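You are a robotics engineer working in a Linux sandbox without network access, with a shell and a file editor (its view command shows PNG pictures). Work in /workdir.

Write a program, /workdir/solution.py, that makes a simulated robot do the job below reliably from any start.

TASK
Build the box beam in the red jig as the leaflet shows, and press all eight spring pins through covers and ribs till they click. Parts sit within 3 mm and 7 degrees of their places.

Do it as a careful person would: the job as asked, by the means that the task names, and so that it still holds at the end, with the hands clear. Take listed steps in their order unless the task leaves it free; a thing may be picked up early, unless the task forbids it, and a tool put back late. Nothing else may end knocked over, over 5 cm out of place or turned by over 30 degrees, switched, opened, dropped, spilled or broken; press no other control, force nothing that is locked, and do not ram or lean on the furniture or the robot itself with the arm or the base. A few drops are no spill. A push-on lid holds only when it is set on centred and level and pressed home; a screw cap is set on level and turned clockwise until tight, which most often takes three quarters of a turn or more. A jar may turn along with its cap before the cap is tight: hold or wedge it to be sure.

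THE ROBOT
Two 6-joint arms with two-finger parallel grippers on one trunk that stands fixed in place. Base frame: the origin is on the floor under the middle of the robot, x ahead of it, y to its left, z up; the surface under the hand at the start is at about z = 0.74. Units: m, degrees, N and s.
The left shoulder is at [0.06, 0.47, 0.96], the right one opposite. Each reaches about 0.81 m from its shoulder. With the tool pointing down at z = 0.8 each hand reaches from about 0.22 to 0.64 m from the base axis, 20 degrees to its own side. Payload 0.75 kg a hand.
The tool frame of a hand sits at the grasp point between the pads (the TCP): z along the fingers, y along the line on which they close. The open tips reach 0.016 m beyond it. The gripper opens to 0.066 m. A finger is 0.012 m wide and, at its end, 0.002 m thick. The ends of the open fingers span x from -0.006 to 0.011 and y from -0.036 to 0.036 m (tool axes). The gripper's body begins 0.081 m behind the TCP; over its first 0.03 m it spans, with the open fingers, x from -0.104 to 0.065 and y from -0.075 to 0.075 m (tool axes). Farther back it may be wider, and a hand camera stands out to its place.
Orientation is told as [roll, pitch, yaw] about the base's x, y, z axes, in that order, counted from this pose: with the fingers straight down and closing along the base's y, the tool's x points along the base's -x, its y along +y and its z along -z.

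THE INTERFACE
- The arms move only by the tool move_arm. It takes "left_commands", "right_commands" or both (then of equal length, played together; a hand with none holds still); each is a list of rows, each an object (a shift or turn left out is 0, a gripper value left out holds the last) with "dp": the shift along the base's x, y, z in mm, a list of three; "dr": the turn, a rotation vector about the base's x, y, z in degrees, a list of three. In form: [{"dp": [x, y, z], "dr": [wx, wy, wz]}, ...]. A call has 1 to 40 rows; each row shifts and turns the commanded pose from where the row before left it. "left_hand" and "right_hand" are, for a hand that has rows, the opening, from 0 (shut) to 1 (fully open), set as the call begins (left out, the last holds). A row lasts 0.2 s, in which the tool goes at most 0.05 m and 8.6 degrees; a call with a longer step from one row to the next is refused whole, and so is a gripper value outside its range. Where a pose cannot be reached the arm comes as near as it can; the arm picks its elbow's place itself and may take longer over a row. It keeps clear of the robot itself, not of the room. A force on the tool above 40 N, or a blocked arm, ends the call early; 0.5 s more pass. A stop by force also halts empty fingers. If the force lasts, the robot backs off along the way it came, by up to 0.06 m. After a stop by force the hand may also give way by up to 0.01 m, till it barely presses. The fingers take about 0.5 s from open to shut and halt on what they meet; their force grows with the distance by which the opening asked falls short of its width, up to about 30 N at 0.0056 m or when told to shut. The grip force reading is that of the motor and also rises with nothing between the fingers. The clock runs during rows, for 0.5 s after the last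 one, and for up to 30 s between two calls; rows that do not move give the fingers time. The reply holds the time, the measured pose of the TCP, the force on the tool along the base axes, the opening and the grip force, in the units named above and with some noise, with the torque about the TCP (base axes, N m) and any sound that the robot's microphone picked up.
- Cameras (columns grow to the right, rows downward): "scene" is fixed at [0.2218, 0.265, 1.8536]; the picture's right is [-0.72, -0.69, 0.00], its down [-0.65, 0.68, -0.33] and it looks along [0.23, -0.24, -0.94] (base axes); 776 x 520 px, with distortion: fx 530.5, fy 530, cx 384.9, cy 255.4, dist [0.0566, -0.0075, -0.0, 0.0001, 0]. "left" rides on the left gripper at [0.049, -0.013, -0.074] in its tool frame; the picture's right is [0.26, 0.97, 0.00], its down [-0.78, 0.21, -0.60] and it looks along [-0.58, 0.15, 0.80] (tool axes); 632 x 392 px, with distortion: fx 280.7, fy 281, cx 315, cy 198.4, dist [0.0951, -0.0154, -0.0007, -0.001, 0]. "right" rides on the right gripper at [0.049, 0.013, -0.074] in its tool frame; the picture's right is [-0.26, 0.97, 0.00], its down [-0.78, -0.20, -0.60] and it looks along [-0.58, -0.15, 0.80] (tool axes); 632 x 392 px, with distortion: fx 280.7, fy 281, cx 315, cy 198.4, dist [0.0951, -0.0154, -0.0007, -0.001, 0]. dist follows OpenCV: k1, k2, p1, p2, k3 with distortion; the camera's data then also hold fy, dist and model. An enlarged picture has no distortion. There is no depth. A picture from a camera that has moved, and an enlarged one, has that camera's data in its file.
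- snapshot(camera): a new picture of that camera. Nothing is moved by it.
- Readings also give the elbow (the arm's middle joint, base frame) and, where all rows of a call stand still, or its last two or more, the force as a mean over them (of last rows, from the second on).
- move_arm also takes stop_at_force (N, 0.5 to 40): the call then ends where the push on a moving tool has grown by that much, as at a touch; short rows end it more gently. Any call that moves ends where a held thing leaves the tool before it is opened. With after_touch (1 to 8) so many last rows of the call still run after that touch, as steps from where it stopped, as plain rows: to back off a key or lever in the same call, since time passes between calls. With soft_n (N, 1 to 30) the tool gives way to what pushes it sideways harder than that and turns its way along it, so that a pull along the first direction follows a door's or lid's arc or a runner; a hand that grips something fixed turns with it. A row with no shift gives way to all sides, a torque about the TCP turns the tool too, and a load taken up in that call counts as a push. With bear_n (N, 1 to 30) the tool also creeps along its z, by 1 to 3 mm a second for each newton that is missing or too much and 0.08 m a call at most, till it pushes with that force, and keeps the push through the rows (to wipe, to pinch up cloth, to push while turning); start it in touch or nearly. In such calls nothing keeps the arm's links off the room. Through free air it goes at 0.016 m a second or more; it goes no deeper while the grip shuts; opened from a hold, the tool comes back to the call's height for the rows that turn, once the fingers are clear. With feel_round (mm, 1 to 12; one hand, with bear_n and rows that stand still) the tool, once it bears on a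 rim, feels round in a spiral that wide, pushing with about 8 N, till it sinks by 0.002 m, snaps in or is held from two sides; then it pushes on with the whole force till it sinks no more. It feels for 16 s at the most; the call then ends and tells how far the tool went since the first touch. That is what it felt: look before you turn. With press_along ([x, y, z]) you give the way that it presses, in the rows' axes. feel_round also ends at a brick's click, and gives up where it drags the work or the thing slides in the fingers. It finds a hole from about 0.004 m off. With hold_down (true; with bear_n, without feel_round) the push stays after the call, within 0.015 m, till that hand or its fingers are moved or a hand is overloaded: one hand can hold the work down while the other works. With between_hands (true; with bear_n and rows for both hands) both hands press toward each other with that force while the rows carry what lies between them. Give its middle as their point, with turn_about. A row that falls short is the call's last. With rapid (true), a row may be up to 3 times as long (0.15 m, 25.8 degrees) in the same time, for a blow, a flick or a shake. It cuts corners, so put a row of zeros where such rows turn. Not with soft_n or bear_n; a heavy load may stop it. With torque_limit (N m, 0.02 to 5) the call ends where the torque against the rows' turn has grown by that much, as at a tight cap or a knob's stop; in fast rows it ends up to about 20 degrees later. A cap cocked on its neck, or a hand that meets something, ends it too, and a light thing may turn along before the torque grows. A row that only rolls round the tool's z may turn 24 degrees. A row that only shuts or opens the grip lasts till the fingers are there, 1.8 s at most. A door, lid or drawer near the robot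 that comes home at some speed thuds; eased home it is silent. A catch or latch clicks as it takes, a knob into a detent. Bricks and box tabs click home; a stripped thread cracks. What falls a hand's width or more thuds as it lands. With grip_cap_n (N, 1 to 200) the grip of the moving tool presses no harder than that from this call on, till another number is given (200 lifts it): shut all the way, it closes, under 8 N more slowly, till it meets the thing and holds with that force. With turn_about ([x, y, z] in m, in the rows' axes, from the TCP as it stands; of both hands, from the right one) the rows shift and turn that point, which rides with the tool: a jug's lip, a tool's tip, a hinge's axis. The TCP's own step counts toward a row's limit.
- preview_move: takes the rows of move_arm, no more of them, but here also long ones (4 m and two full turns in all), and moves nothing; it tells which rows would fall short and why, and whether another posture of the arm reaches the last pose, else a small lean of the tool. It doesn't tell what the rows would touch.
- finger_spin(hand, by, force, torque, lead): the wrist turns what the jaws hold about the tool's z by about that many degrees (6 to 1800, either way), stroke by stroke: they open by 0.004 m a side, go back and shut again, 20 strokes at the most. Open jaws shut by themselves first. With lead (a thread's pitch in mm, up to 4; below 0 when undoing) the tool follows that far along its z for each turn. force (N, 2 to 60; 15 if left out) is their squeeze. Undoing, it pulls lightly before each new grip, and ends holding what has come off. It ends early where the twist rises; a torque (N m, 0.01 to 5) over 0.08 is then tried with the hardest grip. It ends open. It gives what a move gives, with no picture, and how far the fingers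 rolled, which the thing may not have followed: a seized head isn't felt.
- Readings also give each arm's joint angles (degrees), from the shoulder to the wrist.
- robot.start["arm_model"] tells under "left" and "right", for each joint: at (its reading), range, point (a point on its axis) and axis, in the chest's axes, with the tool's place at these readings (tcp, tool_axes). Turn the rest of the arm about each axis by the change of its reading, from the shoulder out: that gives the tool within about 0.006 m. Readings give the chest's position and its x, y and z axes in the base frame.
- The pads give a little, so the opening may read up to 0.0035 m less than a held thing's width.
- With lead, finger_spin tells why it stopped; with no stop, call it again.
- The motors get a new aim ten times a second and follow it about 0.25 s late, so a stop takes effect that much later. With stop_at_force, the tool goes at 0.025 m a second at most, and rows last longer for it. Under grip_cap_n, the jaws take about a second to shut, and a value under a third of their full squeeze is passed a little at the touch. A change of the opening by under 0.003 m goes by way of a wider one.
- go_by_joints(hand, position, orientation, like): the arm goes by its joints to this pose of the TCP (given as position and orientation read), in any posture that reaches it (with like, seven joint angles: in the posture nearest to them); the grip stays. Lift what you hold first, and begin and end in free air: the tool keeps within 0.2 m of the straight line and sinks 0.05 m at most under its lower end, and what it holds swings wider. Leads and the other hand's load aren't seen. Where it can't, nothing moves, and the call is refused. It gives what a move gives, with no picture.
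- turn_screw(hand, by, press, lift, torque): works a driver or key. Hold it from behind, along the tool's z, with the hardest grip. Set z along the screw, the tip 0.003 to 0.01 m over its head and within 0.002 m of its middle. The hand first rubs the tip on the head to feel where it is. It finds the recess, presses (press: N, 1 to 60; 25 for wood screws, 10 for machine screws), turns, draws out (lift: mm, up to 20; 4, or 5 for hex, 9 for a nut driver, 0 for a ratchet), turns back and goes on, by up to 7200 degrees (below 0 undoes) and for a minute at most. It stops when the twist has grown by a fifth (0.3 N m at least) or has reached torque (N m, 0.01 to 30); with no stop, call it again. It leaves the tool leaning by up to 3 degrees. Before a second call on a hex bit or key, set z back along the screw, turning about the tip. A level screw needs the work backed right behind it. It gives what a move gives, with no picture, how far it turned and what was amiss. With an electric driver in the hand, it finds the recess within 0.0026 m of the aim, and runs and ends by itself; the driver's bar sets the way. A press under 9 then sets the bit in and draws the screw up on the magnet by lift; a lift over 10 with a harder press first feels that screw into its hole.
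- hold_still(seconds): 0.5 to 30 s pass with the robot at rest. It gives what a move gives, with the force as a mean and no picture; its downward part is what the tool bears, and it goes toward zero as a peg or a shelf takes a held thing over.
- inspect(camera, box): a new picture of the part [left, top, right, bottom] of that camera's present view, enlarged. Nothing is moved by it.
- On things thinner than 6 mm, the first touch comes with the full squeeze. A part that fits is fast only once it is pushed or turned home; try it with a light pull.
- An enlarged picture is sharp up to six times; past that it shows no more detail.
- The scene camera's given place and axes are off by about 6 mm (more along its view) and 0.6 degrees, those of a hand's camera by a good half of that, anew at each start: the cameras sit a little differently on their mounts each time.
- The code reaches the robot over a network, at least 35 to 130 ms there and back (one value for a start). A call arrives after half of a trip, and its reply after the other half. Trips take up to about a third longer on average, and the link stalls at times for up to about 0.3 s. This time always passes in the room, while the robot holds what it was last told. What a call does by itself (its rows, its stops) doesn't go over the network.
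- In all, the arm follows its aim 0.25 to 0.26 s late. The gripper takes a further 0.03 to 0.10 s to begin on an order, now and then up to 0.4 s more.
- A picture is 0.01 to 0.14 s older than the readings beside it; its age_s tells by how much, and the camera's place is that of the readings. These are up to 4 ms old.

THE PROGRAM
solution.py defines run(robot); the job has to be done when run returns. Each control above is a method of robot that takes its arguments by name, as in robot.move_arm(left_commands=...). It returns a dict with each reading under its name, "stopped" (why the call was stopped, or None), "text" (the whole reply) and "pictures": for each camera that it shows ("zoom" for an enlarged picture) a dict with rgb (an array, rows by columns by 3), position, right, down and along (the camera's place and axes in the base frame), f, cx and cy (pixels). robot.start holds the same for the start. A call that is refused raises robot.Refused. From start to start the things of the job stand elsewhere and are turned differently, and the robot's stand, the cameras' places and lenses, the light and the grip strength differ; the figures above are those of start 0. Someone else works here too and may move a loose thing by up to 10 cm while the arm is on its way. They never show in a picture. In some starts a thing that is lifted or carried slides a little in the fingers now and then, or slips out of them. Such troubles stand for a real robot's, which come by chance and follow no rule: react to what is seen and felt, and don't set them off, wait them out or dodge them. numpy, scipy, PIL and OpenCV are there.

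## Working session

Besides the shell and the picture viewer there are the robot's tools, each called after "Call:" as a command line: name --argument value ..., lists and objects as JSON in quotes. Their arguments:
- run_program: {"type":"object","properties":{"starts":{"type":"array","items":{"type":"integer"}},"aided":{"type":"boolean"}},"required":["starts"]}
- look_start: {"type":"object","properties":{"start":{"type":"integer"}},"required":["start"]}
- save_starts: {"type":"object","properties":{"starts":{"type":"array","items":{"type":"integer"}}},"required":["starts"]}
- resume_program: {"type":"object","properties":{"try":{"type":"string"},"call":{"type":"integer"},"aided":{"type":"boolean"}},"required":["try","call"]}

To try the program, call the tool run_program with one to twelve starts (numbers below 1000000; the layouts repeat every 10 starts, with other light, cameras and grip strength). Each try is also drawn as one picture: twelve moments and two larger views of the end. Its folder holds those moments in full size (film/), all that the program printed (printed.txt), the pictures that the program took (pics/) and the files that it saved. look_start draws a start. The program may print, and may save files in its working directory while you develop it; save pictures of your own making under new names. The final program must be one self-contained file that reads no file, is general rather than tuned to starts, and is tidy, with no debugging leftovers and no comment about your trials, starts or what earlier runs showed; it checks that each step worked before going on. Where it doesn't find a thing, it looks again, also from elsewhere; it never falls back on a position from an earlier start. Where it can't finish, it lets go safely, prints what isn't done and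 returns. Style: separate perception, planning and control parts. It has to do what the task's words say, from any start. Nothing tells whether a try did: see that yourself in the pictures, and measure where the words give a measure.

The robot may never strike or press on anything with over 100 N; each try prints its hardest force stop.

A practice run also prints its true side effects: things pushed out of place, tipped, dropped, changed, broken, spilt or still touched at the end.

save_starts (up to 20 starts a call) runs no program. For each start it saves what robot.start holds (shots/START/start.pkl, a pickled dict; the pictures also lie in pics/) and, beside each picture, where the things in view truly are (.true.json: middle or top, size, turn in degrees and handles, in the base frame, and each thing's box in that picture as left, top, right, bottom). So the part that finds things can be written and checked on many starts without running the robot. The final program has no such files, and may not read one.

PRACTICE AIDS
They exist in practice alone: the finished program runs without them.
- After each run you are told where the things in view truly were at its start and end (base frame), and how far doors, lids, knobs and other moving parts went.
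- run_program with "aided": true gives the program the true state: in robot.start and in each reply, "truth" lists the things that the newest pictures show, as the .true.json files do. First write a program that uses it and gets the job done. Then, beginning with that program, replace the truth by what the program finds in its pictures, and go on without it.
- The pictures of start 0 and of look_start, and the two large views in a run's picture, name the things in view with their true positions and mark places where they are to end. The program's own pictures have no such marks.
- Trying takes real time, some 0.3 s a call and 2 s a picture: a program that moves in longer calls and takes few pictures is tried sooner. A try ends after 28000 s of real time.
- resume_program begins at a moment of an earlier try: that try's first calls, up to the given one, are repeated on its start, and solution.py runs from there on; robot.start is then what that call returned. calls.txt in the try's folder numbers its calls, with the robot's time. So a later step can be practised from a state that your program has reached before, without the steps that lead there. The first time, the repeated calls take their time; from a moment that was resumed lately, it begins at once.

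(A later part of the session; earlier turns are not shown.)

```bash
cd /workdir; cat src/e_planning.py
```

```text
# ======================================================================================
# PLANNING: room for the hand, grasps, and ways from a part's place to its goal
# ======================================================================================

FULL_OPENING, EMPTY_WIDTH = 66.0, 0.45
PLATFORM = box_shape((-200, -620, 700), (190, 620, 835))
FREE_HEIGHT = TABLE + 100
HOVER = 35.0


@functools.lru_cache(maxsize=None)
def hand_shape(opening, side):
    """The room that a hand takes, in the tool's frame; all but the fingers have some to spare."""
    shape, half = Shape(), opening / 2
    sections = [(16, -3, 8, 0, 2.2), (-34, -19, 19, 3, 21), (-45, -22, 27, 3, 23), (-76, -27, 27, 3, 26)]
    for sign in (1, -1):
        rings = [[(x, sign * (half + y), z) for x, y in rectangle(*sides)] for z, *sides in sections]
        shape.solids += [np.vstack(rings[:2]), np.vstack(rings[1:])]
    camera = -13 if side == "left" else 13
    for low, high in (((-32, -78, -110), (27, 78, -73)), ((-118, -28, -143), (-55, 28, -87)),
                      ((20, camera - 17, -100), (68, camera + 17, -66)), ((-58, -36, -235), (40, 36, -106))):
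        shape.solid(rectangle(low[0], high[0], low[1], high[1]), 2, low[2], high[2])
    return shape


def hand_on_table(opening, side, tool):
    """The hand's shape, and the tool's pose lifted as far as the table would lift it."""
    hand = hand_shape(opening, side)
    return hand, shifted(tool, max(TABLE - carry(tool, hand.corners())[:, 2].min(), 0) * Z)


def depth_in(planes, points):
    """The least distance of the points from the convex solids; below zero inside."""
    if not len(planes) or not len(points):
        return np.inf
    return float((planes[..., :3] @ points.T.astype(np.float32) + planes[..., 3:]).max(1).min())


class Room:
    """What a hand may run into above the table: some shapes, each a (shape, pose)."""

    def __init__(self, things):
        self.things = [(shape, at, inverse(at), carry(at, shape.corners())) for shape, at in things]
        self.low = np.array([corners.min(0) for *_, corners in self.things]).reshape(-1, 3)
        self.high = np.array([corners.max(0) for *_, corners in self.things]).reshape(-1, 3)

    def clearance(self, shape, at, enough=8.0):
        """How far a shape stays from everything, up to enough."""
        solids = [carry(at, solid) for solid in shape.solids]
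        corners, back = np.vstack(solids), inverse(at)
        low, high = (np.array([extreme(solid, 0) for solid in solids]) for extreme in (np.min, np.max))
        meets = ((low[:, None] < self.high + enough) & (high[:, None] > self.low - enough)).all(2)
        least = enough
        for index in np.flatnonzero(meets.any(0)):
            other, there, from_there, _ = self.things[index]
            least = min(least, depth_in(other.planes(), carry(from_there, corners)),
                        depth_in(shape.planes()[meets[:, index]], carry(back @ there, other.ridges())))
        return least


def raised(model, tool, points, height):
    """The tool lifted till these points of it are at that height, and drawn in as far as the reach asks."""
    tool = shifted(tool, max(height - carry(tool, points)[:, 2].min(), 0) * Z)
    inward = -model.outward(tool)
    for _ in range(40):
        if model.joints(tool)[2] > model.linkage.crook + 19:
            break
        tool = shifted(tool, 4 * inward)
    return tool


def stand_off(model, tool, carried, room, back=40.0):
    """The tool drawn back along its fingers, and lifted till all that it carries is clear: a place to look from."""
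    tool = shifted(tool, -back * tool[:3, 2])
    for _ in range(20):
        tool = raised(model, shifted(tool, 5 * Z), np.zeros((1, 3)), 0)
        if all(room.clearance(shape, tool @ at, 15) >= 15 for shape, at in carried):
            break
    return tool


def straight(model, start, end, near):
    steps = int(np.linalg.norm(gap(start, end)) / 30) + 1
    return [model.joints(nudged(start, gap(start, end) * k / steps), near) for k in range(1, steps + 1)]


def plan_path(model, q, goal, carried, room):
    """Joint angles that lead to the goal: straight if it is near, else over the things. Carried: the (shape, pose) on the tool."""
    points = np.vstack([carry(at, shape.corners()) for shape, at in carried])
    start, end = model.tool(q), model.joints(goal)
    if np.linalg.norm(gap(start, goal)) < 100 and np.abs(end - q).max() < 30:
        path = straight(model, start, goal, q)
        if all(room.clearance(shape, model.tool(step) @ at, 12) >= 12 for step in path for shape, at in carried):
            return path
    trials = []
    for height, draw in itertools.product((0, 30, 70, 130), (0, 60, 140)):
        ups = [raised(model, tool, points, FREE_HEIGHT + height) for tool in (start, goal)]
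        ins = [shifted(up, draw * unit((model.linkage.shoulder - up[:3, 3]) * [1, 1, 0])) for up in ups]
        first, last = model.joints(ins[0], q), model.joints(ins[1], end)
        between = [model.tool(step) for step in np.linspace(first, last, int(np.abs(last - first).max() / 12) + 3)]
        least = min(min(carry(tool, points)[:, 2].min() - FREE_HEIGHT + 20 for tool in between),
                    min(room.clearance(shape, tool @ at, 25) - 15 for tool in between[1:-1] for shape, at in carried))
        path = straight(model, start, ups[0], q) + [first, last, model.joints(ups[1], end)]
        trials.append((least, path + straight(model, ups[1], goal, end)))
        if least > 9:
            break
    return max(trials, key=lambda trial: trial[0])[1]


def paced(path, top=38.0, gain=9.0):
    """Samples of a path of joint angles, one a row, that gather speed gently and slow down for corners; then a rest."""
    legs = np.diff(path, axis=0) * [10, 10, 9, 5, 5, 5]
    lengths = np.linalg.norm(legs, axis=1) + 1e-6
    marks, real = np.r_[0, np.cumsum(lengths)], np.flatnonzero(lengths > 0.5)
    bends = np.linalg.norm(np.diff(legs[real] / lengths[real, None], axis=0), axis=1)
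    corners, limits = np.r_[0, marks[real[1:]], marks[-1]], gain / np.r_[2, np.maximum(bends, gain / top), 2]
    along, speed = [0.0], 0.0
    while along[-1] < marks[-1]:
        speed = min(top, speed + gain, np.sqrt(limits ** 2 + 2 * gain * np.abs(corners - along[-1] - speed / 2)).min())
        along.append(along[-1] + speed)
    along = np.r_[along[1:], along[-1]] * marks[-1] / along[-1]
    return np.column_stack([np.interp(along, marks, angles) for angles in path.T])


def viewpoint(model, target, distance, tilt, swing, roll, high=0.0):
    """A tool pose whose camera faces the target, or has it high in its picture, over the fingers.

    The tool tilts away from the shoulder, is swung aside, and is rolled.
    """
    away = target - model.linkage.shoulder
    rotation = about_z(np.degrees(np.arctan2(away[1], away[0])) + swing) @ about_y(-tilt) @ POINTING_DOWN @ about_z(roll)
    camera = pose(rotation=rotation) @ inverse(model.fingers)
    tool = pose(target - distance * unit(camera[:3, 2] - high * camera[:3, 1]) - camera[:3, 3], rotation)
    return raised(model, tool, hand_shape(FULL_OPENING, model.side).corners(), FREE_HEIGHT)


def best_view(model, target, distances, room, dislike):
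    """The easiest free tool pose whose camera faces the target. Dislike gives a cost for the direction of the sight."""
    choices = []
    for distance, tilt, swing, roll in itertools.product(distances, range(0, 76, 15), range(-40, 41, 20), (-150, 150, 0)):
        tool = viewpoint(model, target, distance, tilt, swing, roll, 0.3)
        camera = tool @ inverse(model.fingers)
        sight = target - camera[:3, 3]
        if angle_between(sight, camera[:3, 2] - 0.3 * camera[:3, 1]) < 12 and sight[2] < -0.3 * distance:
            cost = model.strain(model.joints(tool)) + np.linalg.norm(sight) / 200 + dislike(unit(sight))
            choices.append((cost, len(choices), tool))
    hand = hand_shape(FULL_OPENING, model.side)
    return next((tool for cost, _, tool in sorted(choices) if cost < 9 and room.clearance(hand, tool, 40) >= 40), None)


class Grasp:
    """A pinch of a part: the tool's pose in the part's frame, the pinched point and the width between the pads.

    A grasp that isn't fine only serves to move the part to another place on the table.
    """

    def __init__(self, tool, point, width, cost=0.0, fine=True):
        self.tool, self.point, self.width, self.cost, self.fine = tool, np.array(point, float), width, cost, fine

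    def matches(self, width):
        return max(self.width - 4, EMPTY_WIDTH) < width < self.width + 3


TILTS = (0, 15, -15, 25, -25, 32, -32, 37, -37, 42, -42, 47, -47, 52, -52, 58, -58)


def fan(points, closing, up, width, floor, fine=True, tilts=TILTS):
    """Pinches at some (point, cost), from above and tilted about the closing line, with the camera on either side.

    The fingers pass the point as far as they can while their lowest corner sinks no more than floor below it.
    """
    grasps = []
    for (point, cost), tilt, flip in itertools.product(points, tilts, (1, -1)):
        toward, slope = -turn(tilt * closing) @ up, np.radians(abs(tilt))
        across = np.cross(flip * closing, toward)
        depth = min((floor - 5.5 * np.sin(slope)) / np.cos(slope), 8.0)
        tool = pose(point + (depth - 16) * toward - 2.5 * across, np.c_[across, flip * closing, toward])
        grasps.append(Grasp(tool, point, width, cost, fine))
    return grasps


def side_on(grasps):
    """Adds a cost to those pinches in which the hand's camera would look along the part's z axis."""
    for grasp in grasps:
        grasp.cost += 1.5 * unit(carry(grasp.tool, (49, 0, -74)) - grasp.point)[2] ** 4
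    return grasps


GRASPS = {
    CHANNEL: fan([((x, 0, 30), (x / 10) ** 2) for x in (0, 10, -10, 18, -18)], Y, Z, 54, 12),
    RIB: fan([((0, y, 34), (y / 14) ** 2) for y in (0, 8, -8, 15, -15)], X, Z, 18, 9),
    BAFFLE: fan([((0, y, z), (y / 25) ** 2 + (z < 55) * 0.2) for y in (0, 10, -10, 19, -19) for z in (57, 46)], X, Z, 2, 8),
    COVER: fan([((x, 0, 11), (x / 28) ** 2) for x in (0, 15, -15, 30, -30, 45, -45)], Y, Z, 15, 7),
    PIN: side_on(fan([((0, 0, 29), 0), ((0, 0, 32), 0.5), ((0, 0, 23), 0.3)], Y, -X, 12, 5.4)),
}
ROUGH_GRASPS = {
    RIB: fan([((-8, 0, 34), 3)], Y, Z, 60, 9, False)
    + fan([((2, 0, 37), 1)], Y, X, 49, 7.5, False)
    + fan([((-8, 0, 16), 1)], Y, -X, 49, 9, False)
    + fan([((-8, 0, 12), 2)], Y, -Z, 49, 8, False)
    + fan([((0, y, 4), abs(y) / 10) for y in (0, 12, -12)], X, -Z, 18, 9, False)
    + [grasp for up in (X, -X) for grasp in fan([((0, y, 19), 1) for y in (0, 12, -12)], Z, up, 38, 7.5, False)],
    BAFFLE: [grasp for up in (X, -X) for grasp in fan([((0, 0, 18), 1)], Y, up, 49, 1.5, False, TILTS[:5])]
    + fan([((0, y, 8), 1) for y in (0, 12, -12)], X, -Z, 2, 8, False)
    + [grasp for side in (1, -1) for grasp in fan([((0, 20 * side, z), 1) for z in (15, 35, 55)], X, side * Y, 2, 8, False)],
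    COVER: fan([((x, 0, 1), 1 + (x / 28) ** 2) for x in (0, 15, -15, 30, -30)], Y, -Z, 49, 8, False),
    PIN: fan([((0, 0, 38), 2)], Y, -X, 14, 5.4, False) + fan([((0, 0, 16), 2)], Y, -X, 12, 5.4, False),
}
SPARES = (20, 12, 7)


def both_ways(*angles):
    return [0] + [sign * angle for angle in angles for sign in (1, -1)]


TWISTS = {
    RIB: [(skew, 0) for skew in both_ways(15, 30)],
    COVER: [(skew, 0) for skew in both_ways(12, 24, 36, 46)],
    PIN: [(skew, roll) for roll in both_ways(14, 26, 36) for skew in both_ways(12, 24, 36, 48, 58) if abs(skew) < 30 or not roll],
}


class Reach:
    """What each grasp of a part costs one arm at each of some poses. Crowding is looked into only when asked.

    With twists there is one pose, and the hand comes skewed about the upright and rolled about the part's z axis
    by each of these pairs of angles; the closing fingers then turn the part square.
    """

    def __init__(self, model, kind, grasps, poses, room, spares, rise=HOVER, twists=((0, 0),), held=False):
        self.model, self.kind, self.grasps, self.room, self.spares, self.held = model, kind, grasps, room, spares, held
        self.poses, self.twists = np.repeat(poses, len(twists), 0), np.tile(twists, (len(poses), 1))
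        self.tools = self.poses[:, None] @ np.array([grasp.tool for grasp in grasps])
        pivots = carry(poses[0], [grasp.point for grasp in grasps])
        for place in np.flatnonzero(self.twists.any(1)):
            rotation = about_z(self.twists[place, 0]) @ turn(self.twists[place, 1] * poses[0][:3, 2])
            self.tools[place, :, :3] = rotation @ self.tools[place, :, :3]
            self.tools[place, :, :3, 3] += pivots - pivots @ rotation.T
        lifted = self.tools.copy()
        lifted[..., 2, 3] += rise
        self.cost = (model.strain(model.joints(self.tools)) + model.strain(model.joints(lifted))) / 2
        self.cost += ((self.twists != 0) + (self.twists / [24, 20]) ** 2).sum(1, keepdims=True)
        self.cost += (np.maximum(np.degrees(np.arccos(-self.tools[..., 2, 2].clip(-1, 1))) - 52, 0) / 8) ** 2
        floor = TABLE - 2 - 3 * held - np.abs(self.twists[:, 1:]) / 25
        for width in {grasp.width for grasp in grasps}:
            lowest = (self.tools[..., 2, :3] @ hand_shape(width, model.side).corners().T).min(-1) + self.tools[..., 2, 3]
            self.cost[(lowest < floor) & [grasp.width == width for grasp in grasps]] = np.inf
        self.own, self.fine = np.array([grasp.cost for grasp in grasps]), np.array([grasp.fine for grasp in grasps])
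        self.openings = {}

    def check(self, place, index):
        """Adds the cost of crowding and picks the opening; tells whether that had been done before."""
        if (place, index) in self.openings:
            return True
        own, tool, choices = Room([(self.kind.shape, self.poses[place])] * (not self.held)), self.tools[place, index], []
        width, skewed, side = self.grasps[index].width, self.twists[place, 0] != 0, self.model.side
        for rank, spare in enumerate((18, 26, 38, 54) if skewed else self.spares):
            opening = min(width + spare, FULL_OPENING)
            (hand, landed), least = hand_on_table(opening, side, tool), 5.0
            for above in (shifted(landed, rise * Z) for rise in (0, 10, 24)):
                least = min(least, self.room.clearance(hand, above, 5.0))
                if least < 0.2 or own.clearance(hand, above, 3.0) < (1.7 if skewed else 0.8):
                    break
            else:
                shutting = (self.room.clearance(*hand_on_table(part, side, tool), 1) for part in np.arange(opening - 8, width, -8))
                if landed[2, 3] < tool[2, 3] + 9 and all(clearance > 0 for clearance in shutting):
                    choices.append((0.3 * rank + ((5 - least) / 3) ** 2, opening))
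                    if least >= 5:
                        break
        if choices and skewed:
            squared = tool @ inverse(self.grasps[index].tool)
            choices = choices if self.room.clearance(self.kind.shape, squared, 1.0) > 0 else []
< truncated lines 275-343 >
...     return Move(total[index], source, index, goal.poses[goal.cost[:, index].argmin()], final=True)


def staged_move(source, put, take, goal, spot_costs, limit):
    """Sets the part down where an arm can take it again in a grasp that suits the goal."""
    while True:
        first, second = source.cost.min(0) + source.own / 2 + put.cost, take.cost + goal.cost.min(0) + goal.own
        total = first.min(1) + second.min(1) + spot_costs
        spot = total.argmin()
        if not total[spot] < limit:
            return None
        one, two = first[spot].argmin(), second[spot].argmin()
        if source.check_best(one) and goal.check_best(two) and put.check(spot, one) and take.check(spot, two):
            return Move(total[spot], source, one, put.poses[spot])


def handed_move(source, give, take, goal, spot_costs, limit):
    """Holds the part out so that the other hand can take it in a grasp that suits the goal.

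    From a rough grasp any fine one is a gain, even if it doesn't suit the goal.
    """
    meeting = np.full((len(give.grasps), len(take.grasps)), np.inf)
    for giving, taking in zip(give.cost + spot_costs[:, None], take.cost):
        meeting = np.minimum(meeting, giving[:, None] + taking)
    meeting[give.tools[0, :, :3, 2] @ take.tools[0, :, :3, 2].T > 0.3] = np.inf
    tried, detour = set(), np.where(source.fine, np.inf, 8)[:, None]
    while True:
        total = meeting + (source.cost.min(0) + source.own / 2)[:, None] + np.minimum(goal.cost.min(0), detour) + goal.own
        one, two = np.unravel_index(total.argmin(), total.shape)
        if not total[one, two] < limit:
            return None
        if not (source.check_best(one) and goal.check_best(two)):
            continue
        spot = (give.cost[:, one] + take.cost[:, two] + spot_costs).argmin()
        opening = min(take.grasps[two].width + 16, FULL_OPENING)
        if (one, two) in tried:
            taking = Reach(take.model, take.kind, [take.grasps[two]], [take.poses[spot]], take.room, (16,))
            taking.openings[0, 0] = opening
            return Move(total[one, two], source, one, give.poses[spot], taker=Move(0, taking, 0, None))
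        giver = Room([(hand_shape(min(give.grasps[one].width + 16, FULL_OPENING), give.model.side), give.tools[spot, one])])
        hand, tool = hand_shape(opening, take.model.side), take.tools[spot, two]
        least = 12
        for by in (0 * Z, -20 * tool[:3, 2], -45 * tool[:3, 2], 20 * give.tools[spot, one, :3, 2], 12 * Z, -12 * Z):
            least = min(least, giver.clearance(hand, shifted(tool, by), 12)) if least > 4 else 0
        meeting[one, two] += ((12 - least) / 6) ** 2 if least > 4 else np.inf
        tried.add((one, two))


def meeting_spots(kind):
    """Poses in which a part can be held out between the arms, and a cost for not being upright."""
    ups = [up for up in itertools.product((0, 1, -1), repeat=3) if any(up)]
    leans = [turn(unit(np.cross(up, Z) + 1e-6 * X) * angle_between(up, Z)) for up in ups]
    spots = [shifted(pose(rotation=about_z(yaw) @ lean) @ pose(-kind.centre), (x, y, 920))
             for lean in leans for yaw in range(0, 360, 30) for x, y in ((340, 0), (400, 50), (400, -50))]
    return spots, np.array([0.7 * (spot[2, 2] < 0.9) + 3 * (kind is not BAFFLE) for spot in spots])


def pressing_move(models, at, room):
    """The best pinch of a standing pin's plunger in which the fingers' lowest corners bear on its collar."""
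    collar, grasps, moves = PIN_COLLAR * Z, [], []
    for grasp in fan([(collar, 0)], Y, Z, 7, 0)[2:]:
        corner = min(([x, 0, 16] for x in (-2.5, 7.5)), key=lambda corner: grasp.tool[2, :3] @ corner)
        tool = shifted(grasp.tool, collar - carry(grasp.tool, corner))
        grasps.append(Grasp(tool, collar, 7, (angle_between(tool[:3, 2], -Z) / 40) ** 2))
    for model in models:
        reach = Reach(model, PIN, grasps, [at @ level_pose((0, 0, 0), yaw) for yaw in range(0, 180, 12)], room, (14, 9), 15, held=True)
        index, cost = reach.easiest()
        if np.isfinite(cost):
            moves.append(Move(cost, reach, index, at))
            moves[-1].approach = inverse(at) @ reach.tools[reach.cost[:, index].argmin(), index]
    return min(moves, key=Move.rank, default=None)


class Push:
    """A push with shut fingers: the tool's pose at its beginning, its way, and where the part should end."""

    def __init__(self, side, approach, way, outcome):
        self.side, self.approach, self.way, self.outcome = side, approach, way, outcome


def pushed(kind, at, room, contact, way):
    """Where a part slides if a fingertip that touches it at a point goes a level way; None if it would jam."""
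    inertia = (np.ptp(kind.shape.corners(), axis=0) ** 2).sum() / 16
    contact = carry(inverse(at), contact)
    for step in [way / 6] * 6:
        middle = kind.middle(at)
        lever = (carry(at, contact) - middle) * [1, 1, 0]
        slide = (inertia * step + lever * (lever @ step)) / (inertia + lever @ lever)
        at = pose(middle + slide, turn(np.degrees(np.cross(lever, slide) / inertia))) @ shifted(at, -middle)
    asides = [0 * way] + [length * about_z(angle) @ unit(way) for length in (3, 7) for angle in (0, 45, -45, 90, -90)]
    return next((shifted(at, aside) for aside in asides if room.clearance(kind.shape, shifted(at, aside), 1) > -0.5), None)


def pushing_tools(model, contact):
    """Poses of the shut hand in which its fingertips are over a point, and as low as that point."""
    away = contact - model.linkage.shoulder
    rotations = np.array([about_z(np.degrees(np.arctan2(away[1], away[0])) + swing) @ about_y(-tilt) @ POINTING_DOWN @ about_z(roll)
                          for tilt in (0, 12, 22, 30, 37, 43, 49, 55) for swing in range(-60, 61, 15) if tilt or not swing
                          for roll in range(-150, 151, 30)])
    tips = hand_shape(0, model.side).solids[0][:4] @ rotations.transpose(0, 2, 1)
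    return np.array([pose(contact - [*tip.mean(0)[:2], tip[:, 2].min()], rotation) for tip, rotation in zip(tips, rotations)])


def push_start(model, kind, at, room, contact, way):
    """The best pose of the shut hand beside a point of a part from which it can go that way, and its cost."""
    hand, own, tools = hand_shape(0, model.side), Room([(kind.shape, at)]), pushing_tools(model, contact)
    costs = sum(model.strain(model.joints(pose(by) @ tools)) for by in (-8 * unit(way), way, HOVER * Z)) / 3
    costs[(tools[:, 2, :3] @ hand.corners().T).min(1) + tools[:, 2, 3] < TABLE] = np.inf
    choices = [(np.inf, 0, None)]
    for k in [k for k in np.argsort(costs + np.arange(len(tools)) / 400)[:90] if costs[k] < 9]:
        starts = (shifted(tools[k], -back * unit(way)) for back in (4, 6, 9, 13, 18))
        start = next((start for start in starts if all(own.clearance(hand, shifted(start, rise * Z), 2) > 1.2 for rise in (0, 8, 20))), None)
        least = 0 if start is None else 4
        for by in (0 * Z, 8 * Z, 20 * Z, way / 2, way, way + 8 * Z):
            least = min(least, room.clearance(hand, shifted(start, by), 4)) if least > 0.5 else 0
        if least > 0.5:
            choices.append((costs[k] / 2 + (4 - least) ** 2 / 4, k, start))
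            if least > 3 or len(choices) > 8:
                break
    cost, _, start = min(choices)
    return cost, start


def freeing_push(models, kind, at, room, table_edge, tried=0):
    """A push that leaves a part where it can be taken well. After some have been tried, others are chosen."""
    corners = carry(at, kind.shape.corners())
    outline = np.insert(cv2.convexHull(corners[:, :2].astype(np.float32))[:, 0], 2, corners[:, 2].min(), axis=1)
    contacts, options, pushes = [], [], []
    for a, b in zip(outline, np.roll(outline, -1, 0)):
        for contact in np.linspace(a, b, int(np.linalg.norm(b - a) / 10) + 3)[1:-1]:
            if all(np.linalg.norm(contact - other) > 0.12 * np.ptp(outline, axis=0).max() for other, _ in contacts):
                contacts.append((contact, unit(np.cross(Z, b - a))))
    for (contact, inward), swing in itertools.product(contacts, (0, 25, -25, 45, -45)):
        outcomes = []
        for length in (12, 22, 35, 55):
            way = length * about_z(swing) @ inward
            outcome = pushed(kind, at, room, contact, way)
            if outcome is None or abs(gap(at, outcome)[5]) > 65 or kind.middle(outcome)[0] < table_edge + 40:
                break
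            sources = takings(models, kind, outcome, room, twisted=False)
            ease = min(min((source.cost + source.own).min() for source in sources), 9)
            outcomes.append((ease - room.clearance(kind.shape, outcome, 20) / 4 + length / 30 + abs(swing) / 40, length, way, outcome))
        options += [(score, len(options), contact, way, outcome) for score, _, way, outcome in sorted(outcomes)[:1]]
    for _, _, contact, way, outcome in sorted(options):
        for model, height in itertools.product(models, (1.5, 6)[:1 + (np.ptp(corners[:, 2]) > 10)]):
            cost, start = push_start(model, kind, at, room, contact + height * Z, way)
            if start is not None:
                cost += min(taking_cost(models, kind, outcome, room, 7), 9)
                pushes.append((cost, len(pushes), Push(model.side, inverse(at) @ start, way + 4 * unit(way), outcome)))
                break
        if len(pushes) >= 8 + tried or sum(cost < 3 for cost, *_ in pushes) > tried:
            break
    return sorted(pushes)[tried % len(pushes)][2] if pushes else None


def table_spots(kind, room, table_edge):
    """Poses in which a part can be set down on free table, and a cost for being near other things."""
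    radius = np.linalg.norm(carry(kind.rests[0], kind.shape.corners())[:, :2], axis=1).max()
    places = np.array([(x, y) for x in np.arange(table_edge + radius + 15, 520, 22) for y in range(-396, 397, 22)])
    free = np.full(len(places), 200.0)
    for shape, _, _, corners in room.things:
        if shape is not PLATFORM:
            outline = cv2.convexHull(corners[:, :2].astype(np.float32))
            free = np.minimum(free, [-cv2.pointPolygonTest(outline, tuple(place), True) for place in places])
    costs = (np.maximum(radius + 45 - free, 0) / 30) ** 2 + (places[:, 0] < table_edge + radius + 30) * 0.2
    chosen = []
    for k in np.argsort(costs + np.abs(places[:, 1]) / 300):
        if free[k] > 0.7 * radius + 12 and all(np.linalg.norm(places[k] - places[j]) > 30 for j in chosen):
            chosen.append(k)
    spots = [(level_pose((*places[k], TABLE), yaw) @ kind.rests[0], costs[k], free[k] > radius + 10)
             for k in chosen[:36] for yaw in range(0, 360 // len(kind.twins), 18)]
    spots = [(at, cost) for at, cost, roomy in spots if roomy or room.clearance(kind.shape, at, 10) >= 10]
    return [at for at, _ in spots], np.array([cost for _, cost in spots])


def dropping_tool(model, kind, room, table_edge):
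    """The hand pointing down, with its fingertips just over the freest part of the table that it reaches with ease."""
    poses, costs = table_spots(kind, room, table_edge)
    tools = [pose(np.r_[at[:2, 3], TABLE + 17], about_z(yaw_of(at)) @ POINTING_DOWN) for at in poses]
    return tools[np.argmin(costs + model.strain(model.joints(np.array([shifted(tool, 40 * Z) for tool in tools]))))]


def stands_in_hole(at, home):
    return np.linalg.norm((at - home)[:2, 3]) < 3 and at[2, 3] - home[2, 3] < 11 and angle_between(at[:3, 2], Z) < 12


class Goal:
    """A part's place in the beam: the poses that fill it, and how far above them the part first meets the rest."""

    def __init__(self, kind, in_channel, rise):
        self.kind, self.in_channel, self.rise = kind, in_channel, rise

    def filled(self, channel):
        return self.kind.shape, channel @ self.in_channel

    def poses(self, channel):
        turns = [level_pose((0, 0, 0), yaw) for yaw in range(0, 360, 12)] if self.kind is PIN else self.kind.twins
        return [channel @ self.in_channel @ twin for twin in turns]


class Planner:
    """Finds the first carry of the cheapest way that takes a part to its goal.

    If other goals come first, the part is laid ready for the time when their parts are in the room too.
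    """

    def __init__(self, models, goal, earlier_goals, channel, shapes, table_edge):
        self.models, self.goal, self.kind, self.table_edge = models, goal, goal.kind, table_edge
        self.room, self.later_room = Room(shapes), Room(shapes + [other.filled(channel) for other in earlier_goals])
        self.poses, self.due = goal.poses(channel), not earlier_goals
        self.ends = [self.end(model, GRASPS[self.kind]) for model in models]

    def end(self, model, grasps, held=False):
        return Reach(model, self.kind, grasps, self.poses, self.later_room, (4,), self.goal.rise + 12, held=held)

    def from_table(self, at, failures):
        sources = takings(self.models, self.kind, at, self.room, failures)
        moves = [direct_move(source, self.end(source.model, source.grasps)) for source in sources * self.due]
        return self.best(sources, list(filter(None, moves)))

    def from_hand(self, model, grasp):
        source = Reach(model, self.kind, [grasp], self.poses[:1], self.room, (4,), held=True)
        source.cost[:], source.openings[0, 0] = 0, None
        move = self.due and direct_move(source, self.end(model, [grasp], held=True))
        return move if move and move.cost < 8 else self.best([source], [move] if move else [])

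    def best(self, sources, moves):
        """The best of these moves, and of those that lead to the goal by way of the table or of the other hand."""
        def limit():
            return min([move.rank() for move in moves], default=60)

        sources = [source for source in sources if np.isfinite(source.easiest()[1])]
        if sources and self.kind is not BAFFLE and limit() > 0.3:
            poses, costs = table_spots(self.kind, self.later_room, self.table_edge)
            takes = [(Reach(end.model, self.kind, end.grasps, poses, self.later_room, (20,)), end)
                     for end in self.ends if poses and np.isfinite(end.cost).any()]
            for source in sources * bool(takes):
                put = Reach(source.model, self.kind, source.grasps, poses, self.room, (20,), held=source.held)
                for take, end in takes:
                    moves += filter(None, [staged_move(source, put, take, end, costs, limit())])
        if self.kind in (RIB, BAFFLE, COVER) and limit() > (0.3 if self.kind is BAFFLE else 6):
            poses, costs = meeting_spots(self.kind)
            for source, end in itertools.product(sources, self.ends):
                if end.model is not source.model:
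                    give, take = (Reach(reach.model, self.kind, reach.grasps, poses, Room([]), (20,), 0) for reach in (source, end))
                    moves += filter(None, [handed_move(source, give, take, end, costs, limit())])
        return min(moves, key=Move.rank, default=None)
```

```bash
cd /workdir; sed -n 272,346p src/e_planning.py
```

```text
        if choices and skewed:
            squared = tool @ inverse(self.grasps[index].tool)
            choices = choices if self.room.clearance(self.kind.shape, squared, 1.0) > 0 else []
        crowding, self.openings[place, index] = min(choices, default=(np.inf, None))
        self.cost[place, index] += crowding
        return False

    def check_best(self, index):
        return self.check(self.cost[:, index].argmin(), index)

    def easiest(self, limit=np.inf):
        """The cheapest grasp that has room, and its cost; that is infinite if none stays under the limit."""
        while True:
            total = self.cost.min(0) + self.own
            index = total.argmin()
            if not total[index] < limit:
                return index, np.inf
            if self.check_best(index):
                return index, total[index]


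def takings(models, kind, at, room, failures=0, twisted=True):
    """For each arm, the ways to take a part up from where it lies. Each failure brings other ways to the fore."""
    grasps = GRASPS[kind] + ROUGH_GRASPS.get(kind, [])
    grasps = [grasp for grasp in grasps if at[2, :3] @ grasp.tool[:3, 2] < -0.35] or grasps
    twists = TWISTS[kind] if twisted and kind in TWISTS else [(0, 0)]
    sources = [Reach(model, kind, grasps, [at], room, SPARES, twists=twists) for model in models]
    for source in sources * (failures > 1):
        source.cost += 3 * np.random.default_rng(failures).random(len(source.grasps))
    for source in sources * (kind is CHANNEL):
        loads = [source.model.linkage.loads(q, kind.weight)[1] for q in source.model.joints(source.tools[0])]
        source.cost += (np.maximum(np.array(loads) + 0.6 - SHOULDER_STRENGTH, 0) / 0.6) ** 2
    return sources


def taking_cost(models, kind, at, room, limit=np.inf):
    return min(source.easiest(limit)[1] for source in takings(models, kind, at, room))


class Move:
    """One carry of a part: who takes it and how, and where it goes: to its goal, onto the table, or to the other hand."""

    def __init__(self, cost, source, index, destination, final=False, taker=None):
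        place, grasp = source.cost[:, index].argmin(), source.grasps[index]
        self.cost, self.side = cost, source.model.side
        self.twist, self.taking_cost = source.twists[place], source.cost[place, index]
        self.grasp = Grasp(grasp.tool, grasp.point, grasp.width, fine=grasp.fine and abs(self.twist[1]) < 20)
        self.approach = inverse(source.poses[place]) @ source.tools[place, index]
        self.opening, self.destination, self.final, self.taker = source.openings[place, index], destination, final, taker

    def rank(self):
        return self.cost - 2.5 * self.final

    def still_fits(self, model, kind, at, room):
        """Whether the grasp is about as good with the part in this pose; the opening is picked anew."""
        reach = Reach(model, kind, [self.grasp], [at], room, SPARES, twists=[self.twist])
        reach.check(0, 0)
        self.opening = reach.openings[0, 0]
        return reach.cost[0, 0] < self.taking_cost + 2.5


def direct_move(source, goal):
    """Takes the part to its goal in the grasp in which it is picked up; the goal has the source's grasps."""
    while True:
        twists = source.twists[source.cost.argmin(0)]
        total = source.cost.min(0) + goal.cost.min(0) + source.own + 3 * twists.any(1)
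        total[~source.fine | (np.abs(twists[:, 1]) > 20)] = np.inf
        index = total.argmin()
        if not np.isfinite(total[index]):
            return None
        if source.check_best(index) and goal.check_best(index):
            return Move(total[index], source, index, goal.poses[goal.cost[:, index].argmin()], final=True)


def staged_move(source, put, take, goal, spot_costs, limit):
```

```bash
cd /workdir; cat src/h_skills.py src/i_job.py
```

```text
# ======================================================================================
# CONTROL: handling the parts
# ======================================================================================

FINGERTIPS = np.array([2.5, 0, 16])
PIN_PROBES = [np.zeros(3)] + [radius * about_z(angle)[:, 0] for radius, angles in
                              ((2.2, (0, 180, 60, 240, 120, 300)), (3.8, (30, 210, 90, 270, 150, 330))) for angle in angles]


class Hands:
    """Picks parts up, passes them on, sets them down and builds them in. A step that fails raises a Setback."""

    def __init__(self, bench):
        self.bench = bench

    def visit(self, thing, side, approach, opening):
        """Brings a hand near a part that lies about, and takes a close look. Gives the arm and how far the part was off."""
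        bench, arm, before = self.bench, self.bench.summon(side), thing.at
        lookout = stand_off(arm.model, shifted(thing.at @ approach, 10 * Z), arm.carried(opening), bench.room())
        arm.travel(lookout, bench.room(), opening)
        view = arm.look()
        for stand in bench.of(PIN_STAND):
            if Room([(stand.kind.shape, stand.at)]).clearance(thing.kind.shape, thing.at, 25) < 25:
                bench.recognise(view, stand)
        if not bench.recognise(view, thing):
            thing.state = "lost"
            bench.refuted.append((thing.kind, thing.at))
            raise Setback(f"the {thing.kind.name} is not where it was")
        thing.sighted = True
        return arm, gap(before, thing.at)

    def reach_down(self, arm, tool, opening, thing):
        """Brings the fingers down beside a part. If the table stops one, the hand bears on it and sinks as they shut."""
        landing = (hand_on_table(opening, arm.side, tool)[1] - tool)[2, 3]
        arm.glide(shifted(tool, HOVER * Z), shifted(tool, (landing + 11) * Z), opening=opening)
        arm.lower(tool, FINGERTIPS, (landing + 4, 0), landing + 3, f"the fingers don't get down beside the {thing.kind.name}")

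    def pick_up(self, thing, move):
        """Takes a part. Leaves it if a close look shows that the planned grasp won't do."""
        arm, surprise = self.visit(thing, move.side, move.approach, move.opening)
        if np.linalg.norm(surprise[3:]) > 30 or not move.still_fits(arm.model, thing.kind, thing.at, self.bench.room(thing)):
            return
        tool = thing.at @ move.approach
        self.reach_down(arm, tool, move.opening, thing)
        self.close_on(arm, thing, move.grasp)
        arm.glide(shifted(arm.tool, HOVER * Z))
        self.check_hold(arm, arm.look())

    def push(self, thing, push):
        """Slides a part over the table with the shut fingers."""
        known, (arm, surprise) = thing.sighted, self.visit(thing, push.side, push.approach, 40)
        if np.linalg.norm(surprise) > (6 if known else 1):
            return
        tool = thing.at @ push.approach
        self.reach_down(arm, tool, 0, thing)
        arm.glide(shifted(tool, push.way), free=False)
        arm.glide(shifted(arm.tool, HOVER * Z - 4 * unit(push.way)), free=False)
        thing.at, thing.failures = push.outcome, thing.failures + 1
        self.bench.survey()

    def close_on(self, arm, thing, grasp):
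        """Shuts the fingers on a part, which turns and shifts it to lie square between them."""
        opening, in_hand = arm.opening, inverse(arm.tool) @ thing.at
        arm.grip(0)
        width = arm.width
        if not grasp.matches(width):
            arm.grip(opening)
            raise Setback(f"the fingers shut to {width:.0f} mm on the {thing.kind.name}")
        closing, pinched = in_hand[:3, :3] @ grasp.tool[:3, 1], carry(in_hand, grasp.point)
        square = turn(unit(np.cross(closing, Y)) * angle_between(closing, Y))
        thing.in_hand = pose(pinched * [1, 0, 1], square) @ shifted(in_hand, -pinched)
        arm.load, thing.state, thing.grasp = thing, "held", grasp

    def check_hold(self, arm, view):
        """Sees how the part sits in the fingers now; tells how far it has slid or swung."""
        thing = arm.load
        spreads = [thing.slip_doubt(arm.tool, *slip) for slip in ((0.6, 0.8, 0.6), (3, 6, 2), (8, 25, 4))]
        screens = [(other.kind.shape, other.at) for other in self.bench.of(None, "set")]
        fit = likeliest_fit([view], thing.kind, arm.tool @ thing.in_hand, spreads, screens)
        if not (fit.shows(thing.kind) and arm.holds_something()):
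            raise Setback(f"the {thing.kind.name} is not seen in the fingers")
        slide = gap(arm.tool @ thing.in_hand, fit.at)
        thing.at, thing.in_hand = fit.at, inverse(arm.tool) @ fit.at
        return max(np.linalg.norm(slide[:3]), np.linalg.norm(slide[3:]))

    def let_go(self, arm, state):
        """Opens the fingers as far as there is room, and lifts the hand off the part."""
        thing, room = arm.load, self.bench.room()
        thing.at, thing.state, arm.load = arm.tool @ thing.in_hand, state, None
        openings = [min(thing.grasp.width + spare, FULL_OPENING) for spare in SPARES + (4,)]
        roomy = [opening for opening in openings if all(
            room.clearance(hand_shape(opening, arm.side), shifted(arm.tool, rise * Z), 2) > 1.5 for rise in (0, 10, 24))]
        arm.grip((roomy + openings[-1:])[0])
        self.withdraw(arm)

    def withdraw(self, arm):
        above = raised(arm.model, shifted(arm.tool, HOVER * Z), np.zeros((1, 3)), 0)
        arm.glide(above, stand_off(arm.model, above, arm.carried(), self.bench.room(), 25))

    def set_down(self, arm, destination):
        """Puts the held part on the table. Keeps it if it turns out to have slipped far."""
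        thing = arm.load
        arm.travel(shifted(destination @ inverse(thing.in_hand), HOVER * Z), self.bench.room())
        if self.check_hold(arm, arm.look()) > 5:
            return
        tool, point = destination @ inverse(thing.in_hand), thing.kind.middle(thing.in_hand)
        arm.glide(shifted(tool, 22 * Z), shifted(tool, 9 * Z))
        arm.step_to(tool, point, 3)
        arm.step_to(tool, point, -1, free=False)
        self.let_go(arm, "loose")
        thing.at = shifted(destination, (thing.kind.middle(thing.at) - thing.kind.middle(destination)) * [1, 1, 0])
        thing.failures = 0

    def discard(self, arm):
        """Lowers a part onto free table, however it sits in the fingers, and lets it go."""
        tool = dropping_tool(arm.model, arm.load.kind, self.bench.room(), self.bench.table_edge)
        arm.travel(shifted(tool, 75 * Z), self.bench.room())
        for height in range(66, 0, -7):
            arm.step_to(tool, FINGERTIPS, height, free=False)
            if arm.height(tool, FINGERTIPS) > height + 3.5:
                break
        self.let_go(arm, "lost")

    def back_off(self, arm):
        """After a setback: lifts the hand clear, and sees whether it still holds its part."""
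        if arm.load and not arm.holds_something():
            arm.load.at, arm.load.state, arm.load = arm.tool @ arm.load.in_hand, "lost", None
        arm.glide(raised(arm.model, arm.tool, np.zeros((1, 3)), arm.tool[2, 3] + 45), free=False)
        if arm.load:
            try:
                self.check_hold(arm, arm.look())
            except Setback:
                self.discard(arm)

    def hand_over(self, giver, move):
        """Holds the part out; the other hand looks at it, comes along its fingers and takes it."""
        bench, thing, taker = self.bench, giver.load, self.bench.other(giver)
        giver.travel(move.destination @ inverse(thing.in_hand), bench.room())
        self.check_hold(giver, giver.look())
        tool, opening = thing.at @ move.taker.approach, min(thing.grasp.width + 16, FULL_OPENING)
        taker.travel(shifted(tool, -90 * tool[:3, 2]), bench.room_for(taker), move.taker.opening)
        try:
            taker.glide(shifted(tool, -45 * tool[:3, 2]))
            fit = fit_shape([taker.look()], thing.kind.shape, thing.at, doubt(3, 1), [(fingers_shape(giver.width), giver.tool)])
            if fit.support < 0.35:
                raise Setback(f"the {taker.side} hand doesn't see the {thing.kind.name} that is held out")
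            thing.at, tool = fit.at, fit.at @ move.taker.approach
            taker.glide(shifted(tool, -25 * tool[:3, 2]), tool)
            taker.nudge(taker.miss(tool, 16 * Z))
            self.close_on(taker, thing, move.taker.grasp)
            giver.load = None
            giver.grip(opening)
        finally:
            idle = taker if giver.load else giver
            idle.glide(shifted(idle.tool, -90 * idle.tool[:3, 2]))
            bench.park(idle)
        self.check_hold(taker, taker.look())

    def look_across(self, holder, destination):
        """The other hand looks at a part that is held over its place, from a side that the holder's camera lacks.

        Gives the pose to aim at, which makes up for what the holder's camera has got wrong.
        """
        bench, thing, other = self.bench, holder.load, self.bench.other(holder)
        tool = best_view(other.model, thing.kind.middle(thing.at), (240, 300, 380), bench.room_for(other),
                         lambda sight: 5 * (1 - abs(sight @ holder.tool[:3, 1])))
        if tool is None:
            return destination
        other.travel(tool, bench.room_for(other), FULL_OPENING)
        holder.take(other.reply)
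        thing.at = holder.tool @ thing.in_hand
        view = bench.true_up(other.look(), destination)
        close = other.look(view.box_round(thing.kind.shape, thing.at, 3))
        close.camera = view.camera
        bench.park(other)
        slip, sight = thing.slip_doubt(holder.tool, 4, 8, 1.0), np.r_[unit(thing.at[:3, 3] - close.camera[:3, 3]), 0, 0, 0]
        spread = slip + doubt(0.6, 0.3) + 9 * np.outer(sight, sight)
        fit = fit_shape([close], thing.kind.shape, thing.at, spread, [(fingers_shape(holder.width), holder.tool)])
        if not fit.shows(thing.kind):
            return destination
        return destination @ inverse(nudged(thing.at, slip @ np.linalg.solve(spread, gap(thing.at, fit.at)))) @ thing.at

    def aim_at(self, arm, aim, leeway=4.0):
        """Looks at the held part and at the beam; gives a pose in the beam as this arm has to aim at it."""
        view = arm.look()
        if self.check_hold(arm, view) > leeway:
            raise Setback(f"the {arm.load.kind.name} has slid in the fingers")
        return self.bench.seen_place(view, aim)

    def build_in(self, arm, goal, destination):
        """Puts the held part in its place. Keeps it if it turns out to have slipped far."""
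        bench, thing = self.bench, arm.load
        above = shifted(destination @ inverse(thing.in_hand), (goal.rise + 10) * Z)
        arm.travel(stand_off(arm.model, above, arm.carried(), bench.room(), 25), bench.room())
        view = arm.look()
        if self.check_hold(arm, view) > 5:
            return
        place, aim, arm.sounds = bench.seen_place(view, destination), destination, []
        if thing.kind is BAFFLE or thing.kind is not CHANNEL and thing.failures % 2:
            aim = self.look_across(arm, destination)
        {COVER: self.slip_in, PIN: self.plug_in}.get(thing.kind, self.lower_in)(arm, goal, place @ inverse(destination) @ aim, aim)
        self.let_go(arm, "perched")
        self.check_set(arm, thing, destination)

    def lower_in(self, arm, goal, place, aim):
        """Lowers a channel, rib or baffle between its guides, which take it the last bit of the way."""
        thing = arm.load
        arm.line_up(place @ inverse(thing.in_hand), thing.in_hand[:3, 3], goal.rise + 3, 3.0 if thing.kind is CHANNEL else 1.0)
        tool, foot = self.aim_at(arm, aim) @ inverse(thing.in_hand), thing.in_hand[:3, 3]
        for height, leeway in ((13, 4), (10, 4), (0, 11.5)) if thing.kind is CHANNEL else ((36, 3.5), (19, 4), (7, 3.5), (0, 8)):
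            if arm.height(tool, foot) > height + 1:
                arm.step_to(tool, foot, height, free=False)
            for force in (5, 8, 11):
                if arm.height(tool, foot) > height + leeway:
                    arm.press(force)
                    self.aim_at(arm, aim)
                    tool = shifted(tool, -arm.miss(tool, foot) * [1, 1, 0])
            if arm.height(tool, foot) > height + leeway:
                raise Setback(f"the {thing.kind.name} is held up, {arm.height(tool, foot):.0f} mm short")

    def slip_in(self, arm, goal, place, aim):
        """A cover has no lead-in. It goes in askew and leans on the middle baffle, then on the near wall."""
        thing = arm.load
        inward = unit(aim[:3, 0] * [1, 1, 0]) * np.sign((self.bench.of(JIG)[0].at - aim)[:3, 3] @ aim[:3, 0])
        near = unit(aim[:3, 1] * [1, 1, 0]) * -np.sign(aim[0, 1])

        def askew(along, aside, pitch, roll):
            step = np.r_[along * inward + aside * near, np.cross(Z, pitch * inward + roll * near)]
            return nudged(place, step) @ inverse(thing.in_hand)

        arm.line_up(askew(-3, -2, 5, 6), thing.in_hand[:3, 3], 41, 1.5)
        place, foot = self.aim_at(arm, aim), thing.in_hand[:3, 3]
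        arm.lower(askew(-3, -2, 5, 6), foot, (34, 28), 3, "the cover doesn't get past the middle baffle")
        arm.lower(askew(0.8, -2, 5, 6), foot, (26, 18), 3, "the cover doesn't get past the end baffle")
        arm.glide(shifted(askew(0, -2, 0, 6), 13 * Z), free=False)
        place, foot = self.aim_at(arm, aim), thing.in_hand[:3, 3]
        arm.lower(askew(0, -2, 0, 6), foot, (10, 6), 2, "the cover doesn't get past the near wall")
        arm.lower(askew(0, 4, 0, 6), foot, (4.5, 2.5), 3, "the cover doesn't get down on the ribs")

    def plug_in(self, arm, goal, place, aim):
        """Probes for the hole with the pin's tip, then presses the pin in."""
        thing, surface = arm.load, goal.rise
        for offset in PIN_PROBES[:7 + 6 * (thing.failures > 1)]:
            arm.line_up(shifted(place, offset) @ inverse(thing.in_hand), thing.in_hand[:3, 3], goal.rise + 4, 0.8)
            place = self.aim_at(arm, aim)
            probe, tip = shifted(place, offset) @ inverse(thing.in_hand), thing.in_hand[:3, 3]
            arm.step_to(probe, tip, goal.rise + 1)
            arm.step_to(probe, tip, goal.rise - 3, free=False)
            arm.press(4)
            surface = max(surface, arm.height(probe, tip))
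            if arm.height(probe, tip) < surface - 2.7:
                self.aim_at(arm, aim)
                return self.press_in(arm, probe, tip, (8, 11, 14, 17))
        raise Setback("the pin doesn't find its hole")

    def press_in(self, arm, home, point, forces):
        """Bears down on a pin ever harder, till it snaps or a point of the tool has passed its place in the home pose."""
        begin = arm.miss(home, point)
        for force in forces:
            if "snap" in arm.sounds or arm.height(home, point) < -2:
                break
            if np.linalg.norm((arm.miss(home, point) - begin)[:2]) > 4:
                raise Setback("the pin slides aside")
            arm.press(force)
        arm.press(0)

    def press_home(self, thing, destination):
        """Pinches the plunger of a pin that stands in its hole, and bears down on its collar."""
        bench = self.bench
        move = pressing_move([arm.model for arm in bench.arms], destination, bench.room(thing))
        if move is None:
            raise Setback("no hand gets at the standing pin")
        arm, standing = bench.summon(move.side), thing.at[2, 3] - destination[2, 3]
        above = shifted(destination @ move.approach, (standing + 10) * Z)
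        arm.travel(stand_off(arm.model, above, arm.carried(move.opening), bench.room(), 25), bench.room(), move.opening)
        home, point = bench.seen_place(arm.look(), destination) @ move.approach, carry(inverse(move.approach), move.grasp.point)
        arm.line_up(home, point, standing + 10, 1.2)
        arm.lower(home, point, (standing + 5, standing + 1.5), 3, "the fingers don't get down beside the plunger")
        arm.sounds = []
        arm.grip(0)
        try:
            self.press_in(arm, home, point, (8, 11, 14, 17, 20, 24))
        finally:
            arm.grip(move.opening)
        self.withdraw(arm)
        self.check_set(arm, thing, destination)

    def check_set(self, arm, thing, destination):
        """Looks from two sides, or three if in doubt, whether a part that was let go sits in its place."""
        bench, kind = self.bench, thing.kind
        snapped = kind is PIN and "snap" in arm.sounds
        views = [] if snapped else [bench.true_up(arm.look(), destination)]
        for _ in range(0 if snapped else 2):
            view = bench.look_at(kind.middle(destination), 45, views)
            views += [bench.true_up(view, destination)] if view else []
            fit = likeliest_fit(views, kind, destination, [doubt(0.6, 0.8), doubt(3, 5), doubt(8, 15)], bench.shapes(thing))
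            if fit.shows(kind) and kind.agree(fit.at, destination):
                break
        if snapped or fit.shows(kind) and kind.agree(fit.at, destination):
            thing.at, thing.state = fit.at if kind is CHANNEL else destination, "set"
        elif fit.shows(kind):
            thing.at = fit.at
            raise Setback(f"the {kind.name} isn't home")
        else:
            thing.state = "lost"
            raise Setback(f"the {kind.name} is not seen in its place")


# ======================================================================================
# THE JOB
# ======================================================================================

GOALS = ([Goal(CHANNEL, np.eye(4), 13)]
         + [Goal(RIB, level_pose((x, 0, 2), yaw), 44) for x, yaw in ((33, 0), (95, 180), (-33, 180), (-95, 0))]
         + [Goal(BAFFLE, pose((x, 0, 2)), 44) for x in (128, 0, -128)]
         + [Goal(COVER, pose((x, 0, 40)), 28) for x in (64, -64)]
         + [Goal(PIN, pose((half * x, y, 30.3)), 11.7) for half in (1, -1) for y in (-16.5, 16.5) for x in (94, 34)])
STEPS_PER_GOAL, SETBACKS_PER_GOAL = 70, 14
HARD_TAKING = 9.0


class Job:
    """Fills the goals in the leaflet's order. Each step is chosen afresh from what is known of the bench."""

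    def __init__(self, robot):
        self.bench = Bench(robot)
        self.hands, self.models = Hands(self.bench), [arm.model for arm in self.bench.arms]
        self.at_hand = None

    def open_goals(self):
        return GOALS[len(self.bench.of(None, "set")):]

    def channel(self):
        """The channel's pose in the jig, which leaves it a little play."""
        seat = shifted(self.bench.of(JIG)[0].at, 10 * Z)
        for placed in self.bench.of(CHANNEL, "set"):
            at = max((placed.at @ twin for twin in CHANNEL.twins), key=lambda at: at[:3, 0] @ seat[:3, 0])
            return nudged(seat, np.clip(gap(seat, at), -CHANNEL_PLAY, CHANNEL_PLAY))
        return seat

    def goals_before(self, thing):
        return list(itertools.takewhile(lambda goal: goal.kind is not thing.kind, self.open_goals()))

    def planner(self, thing):
        earlier = self.goals_before(thing)
        return Planner(self.models, self.open_goals()[len(earlier)], earlier, self.channel(),
                       self.bench.obstacles(thing), self.bench.table_edge)

    def must_move(self, thing):
        """Whether a part whose turn hasn't come is in the way, or would be hard to get at once the beam has grown."""
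        bench, channel = self.bench, self.channel()
        shape, at = self.open_goals()[0].filled(channel)
        if thing.state == "perched" or Room([(thing.kind.shape, thing.at)]).clearance(shape, at, 2) < 2:
            return True
        built = [(other.kind.shape, other.at) for other in bench.of(None, "fixed", "set")]
        later = Room(built + [goal.filled(channel) for goal in self.goals_before(thing)])
        if thing.kind is BAFFLE or thing.failures > 5:
            return False
        cost = taking_cost(self.models, thing.kind, thing.at, later, HARD_TAKING)
        return cost > HARD_TAKING or cost > 5 and taking_cost(self.models, thing.kind, thing.at, bench.room(thing), cost) < cost - 2

    def take(self, things):
        """Picks up the easiest of these parts; if that is hard or has failed, it is pushed free. False if neither can be done."""
        moves = [(self.planner(thing).from_table(thing.at, thing.failures), thing) for thing in things]
        moves.sort(key=lambda pair: pair[0].rank() + 2 * pair[1].failures if pair[0] else 99 + pair[1].failures)
        for move, thing in moves:
            self.at_hand = thing
            hard = move is None or move.taking_cost > HARD_TAKING and thing.failures % 2 == 0 or thing.failures % 4 == 3
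            push = hard and thing.state == "loose" and freeing_push(
                self.models, thing.kind, thing.at, self.bench.room(thing), self.bench.table_edge, thing.failures // 2)
            if push:
                self.hands.push(thing, push)
            elif move:
                self.hands.pick_up(thing, move)
            if push or move:
                return True
        return False

    def deliver(self, arm):
        """Takes a held part to its goal, to the other hand, or to a better place on the table."""
        thing = self.at_hand = arm.load
        planner = self.planner(thing)
        move = planner.from_hand(arm.model, thing.held_grasp())
        if move is None:
            self.hands.discard(arm)
            self.bench.survey()
        elif move.final:
            self.hands.build_in(arm, planner.goal, move.destination)
        elif move.taker:
            self.hands.hand_over(arm, move)
        else:
            self.hands.set_down(arm, move.destination)

    def advance(self):
        """Takes the next step toward the first open goal."""
        bench, goal = self.bench, self.open_goals()[0]
        home = goal.poses(self.channel())[0]
        for arm in bench.arms:
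            if arm.load:
                return self.deliver(arm)
        for thing in bench.of(PIN, "perched"):
            if goal.kind is PIN and stands_in_hole(thing.at, home) and thing.failures % 4 < 3:
                self.at_hand = thing
                return self.hands.press_home(thing, home)
        for thing in bench.of(None, "perched", "loose"):
            if thing.kind is not goal.kind and self.must_move(thing) and self.take([thing]):
                return
        things = bench.of(goal.kind, "perched") or bench.of(goal.kind, "loose")
        if not things:
            raise Setback(f"no {goal.kind.name} is to be seen")
        if not self.take(things):
            raise Setback(f"no hand gets at the {goal.kind.name}")

    def recover(self):
        """After a setback: gets the hands clear, and looks over the table again unless a part is still held."""
        if self.at_hand:
            self.at_hand.failures += 1
        for arm in self.bench.arms:
            if not arm.parked:
                self.hands.back_off(arm)
        if not self.bench.of(None, "held"):
            self.bench.survey()

    def fill(self, goal):
        """Works at a goal; tells whether it got filled."""
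        step, setbacks = self.advance, 0
        for _ in range(STEPS_PER_GOAL):
            try:
                step()
                step = self.advance
            except (Setback, ValueError, cv2.error) as setback:
                print(setback)
                step, setbacks = self.recover, setbacks + 1
            if goal not in self.open_goals() or setbacks > SETBACKS_PER_GOAL:
                break
        return goal not in self.open_goals()

    def leave(self):
        """Lays down whatever is held, and takes the hands away."""
        for arm in self.bench.arms:
            if arm.load:
                self.hands.back_off(arm)
            if arm.load:
                self.hands.discard(arm)
        self.bench.park(*self.bench.arms)


def run(robot):
    job = Job(robot)
    try:
        job.bench.take_stock()
        for goal in GOALS:
            if not job.fill(goal):
                break
        job.leave()
    except Setback as setback:
        print(setback)
    missing = [goal.kind.name for goal in job.open_goals()]
    print("Not done: " + ", ".join(missing) if missing else "The beam is built and all eight pins are home.")
```

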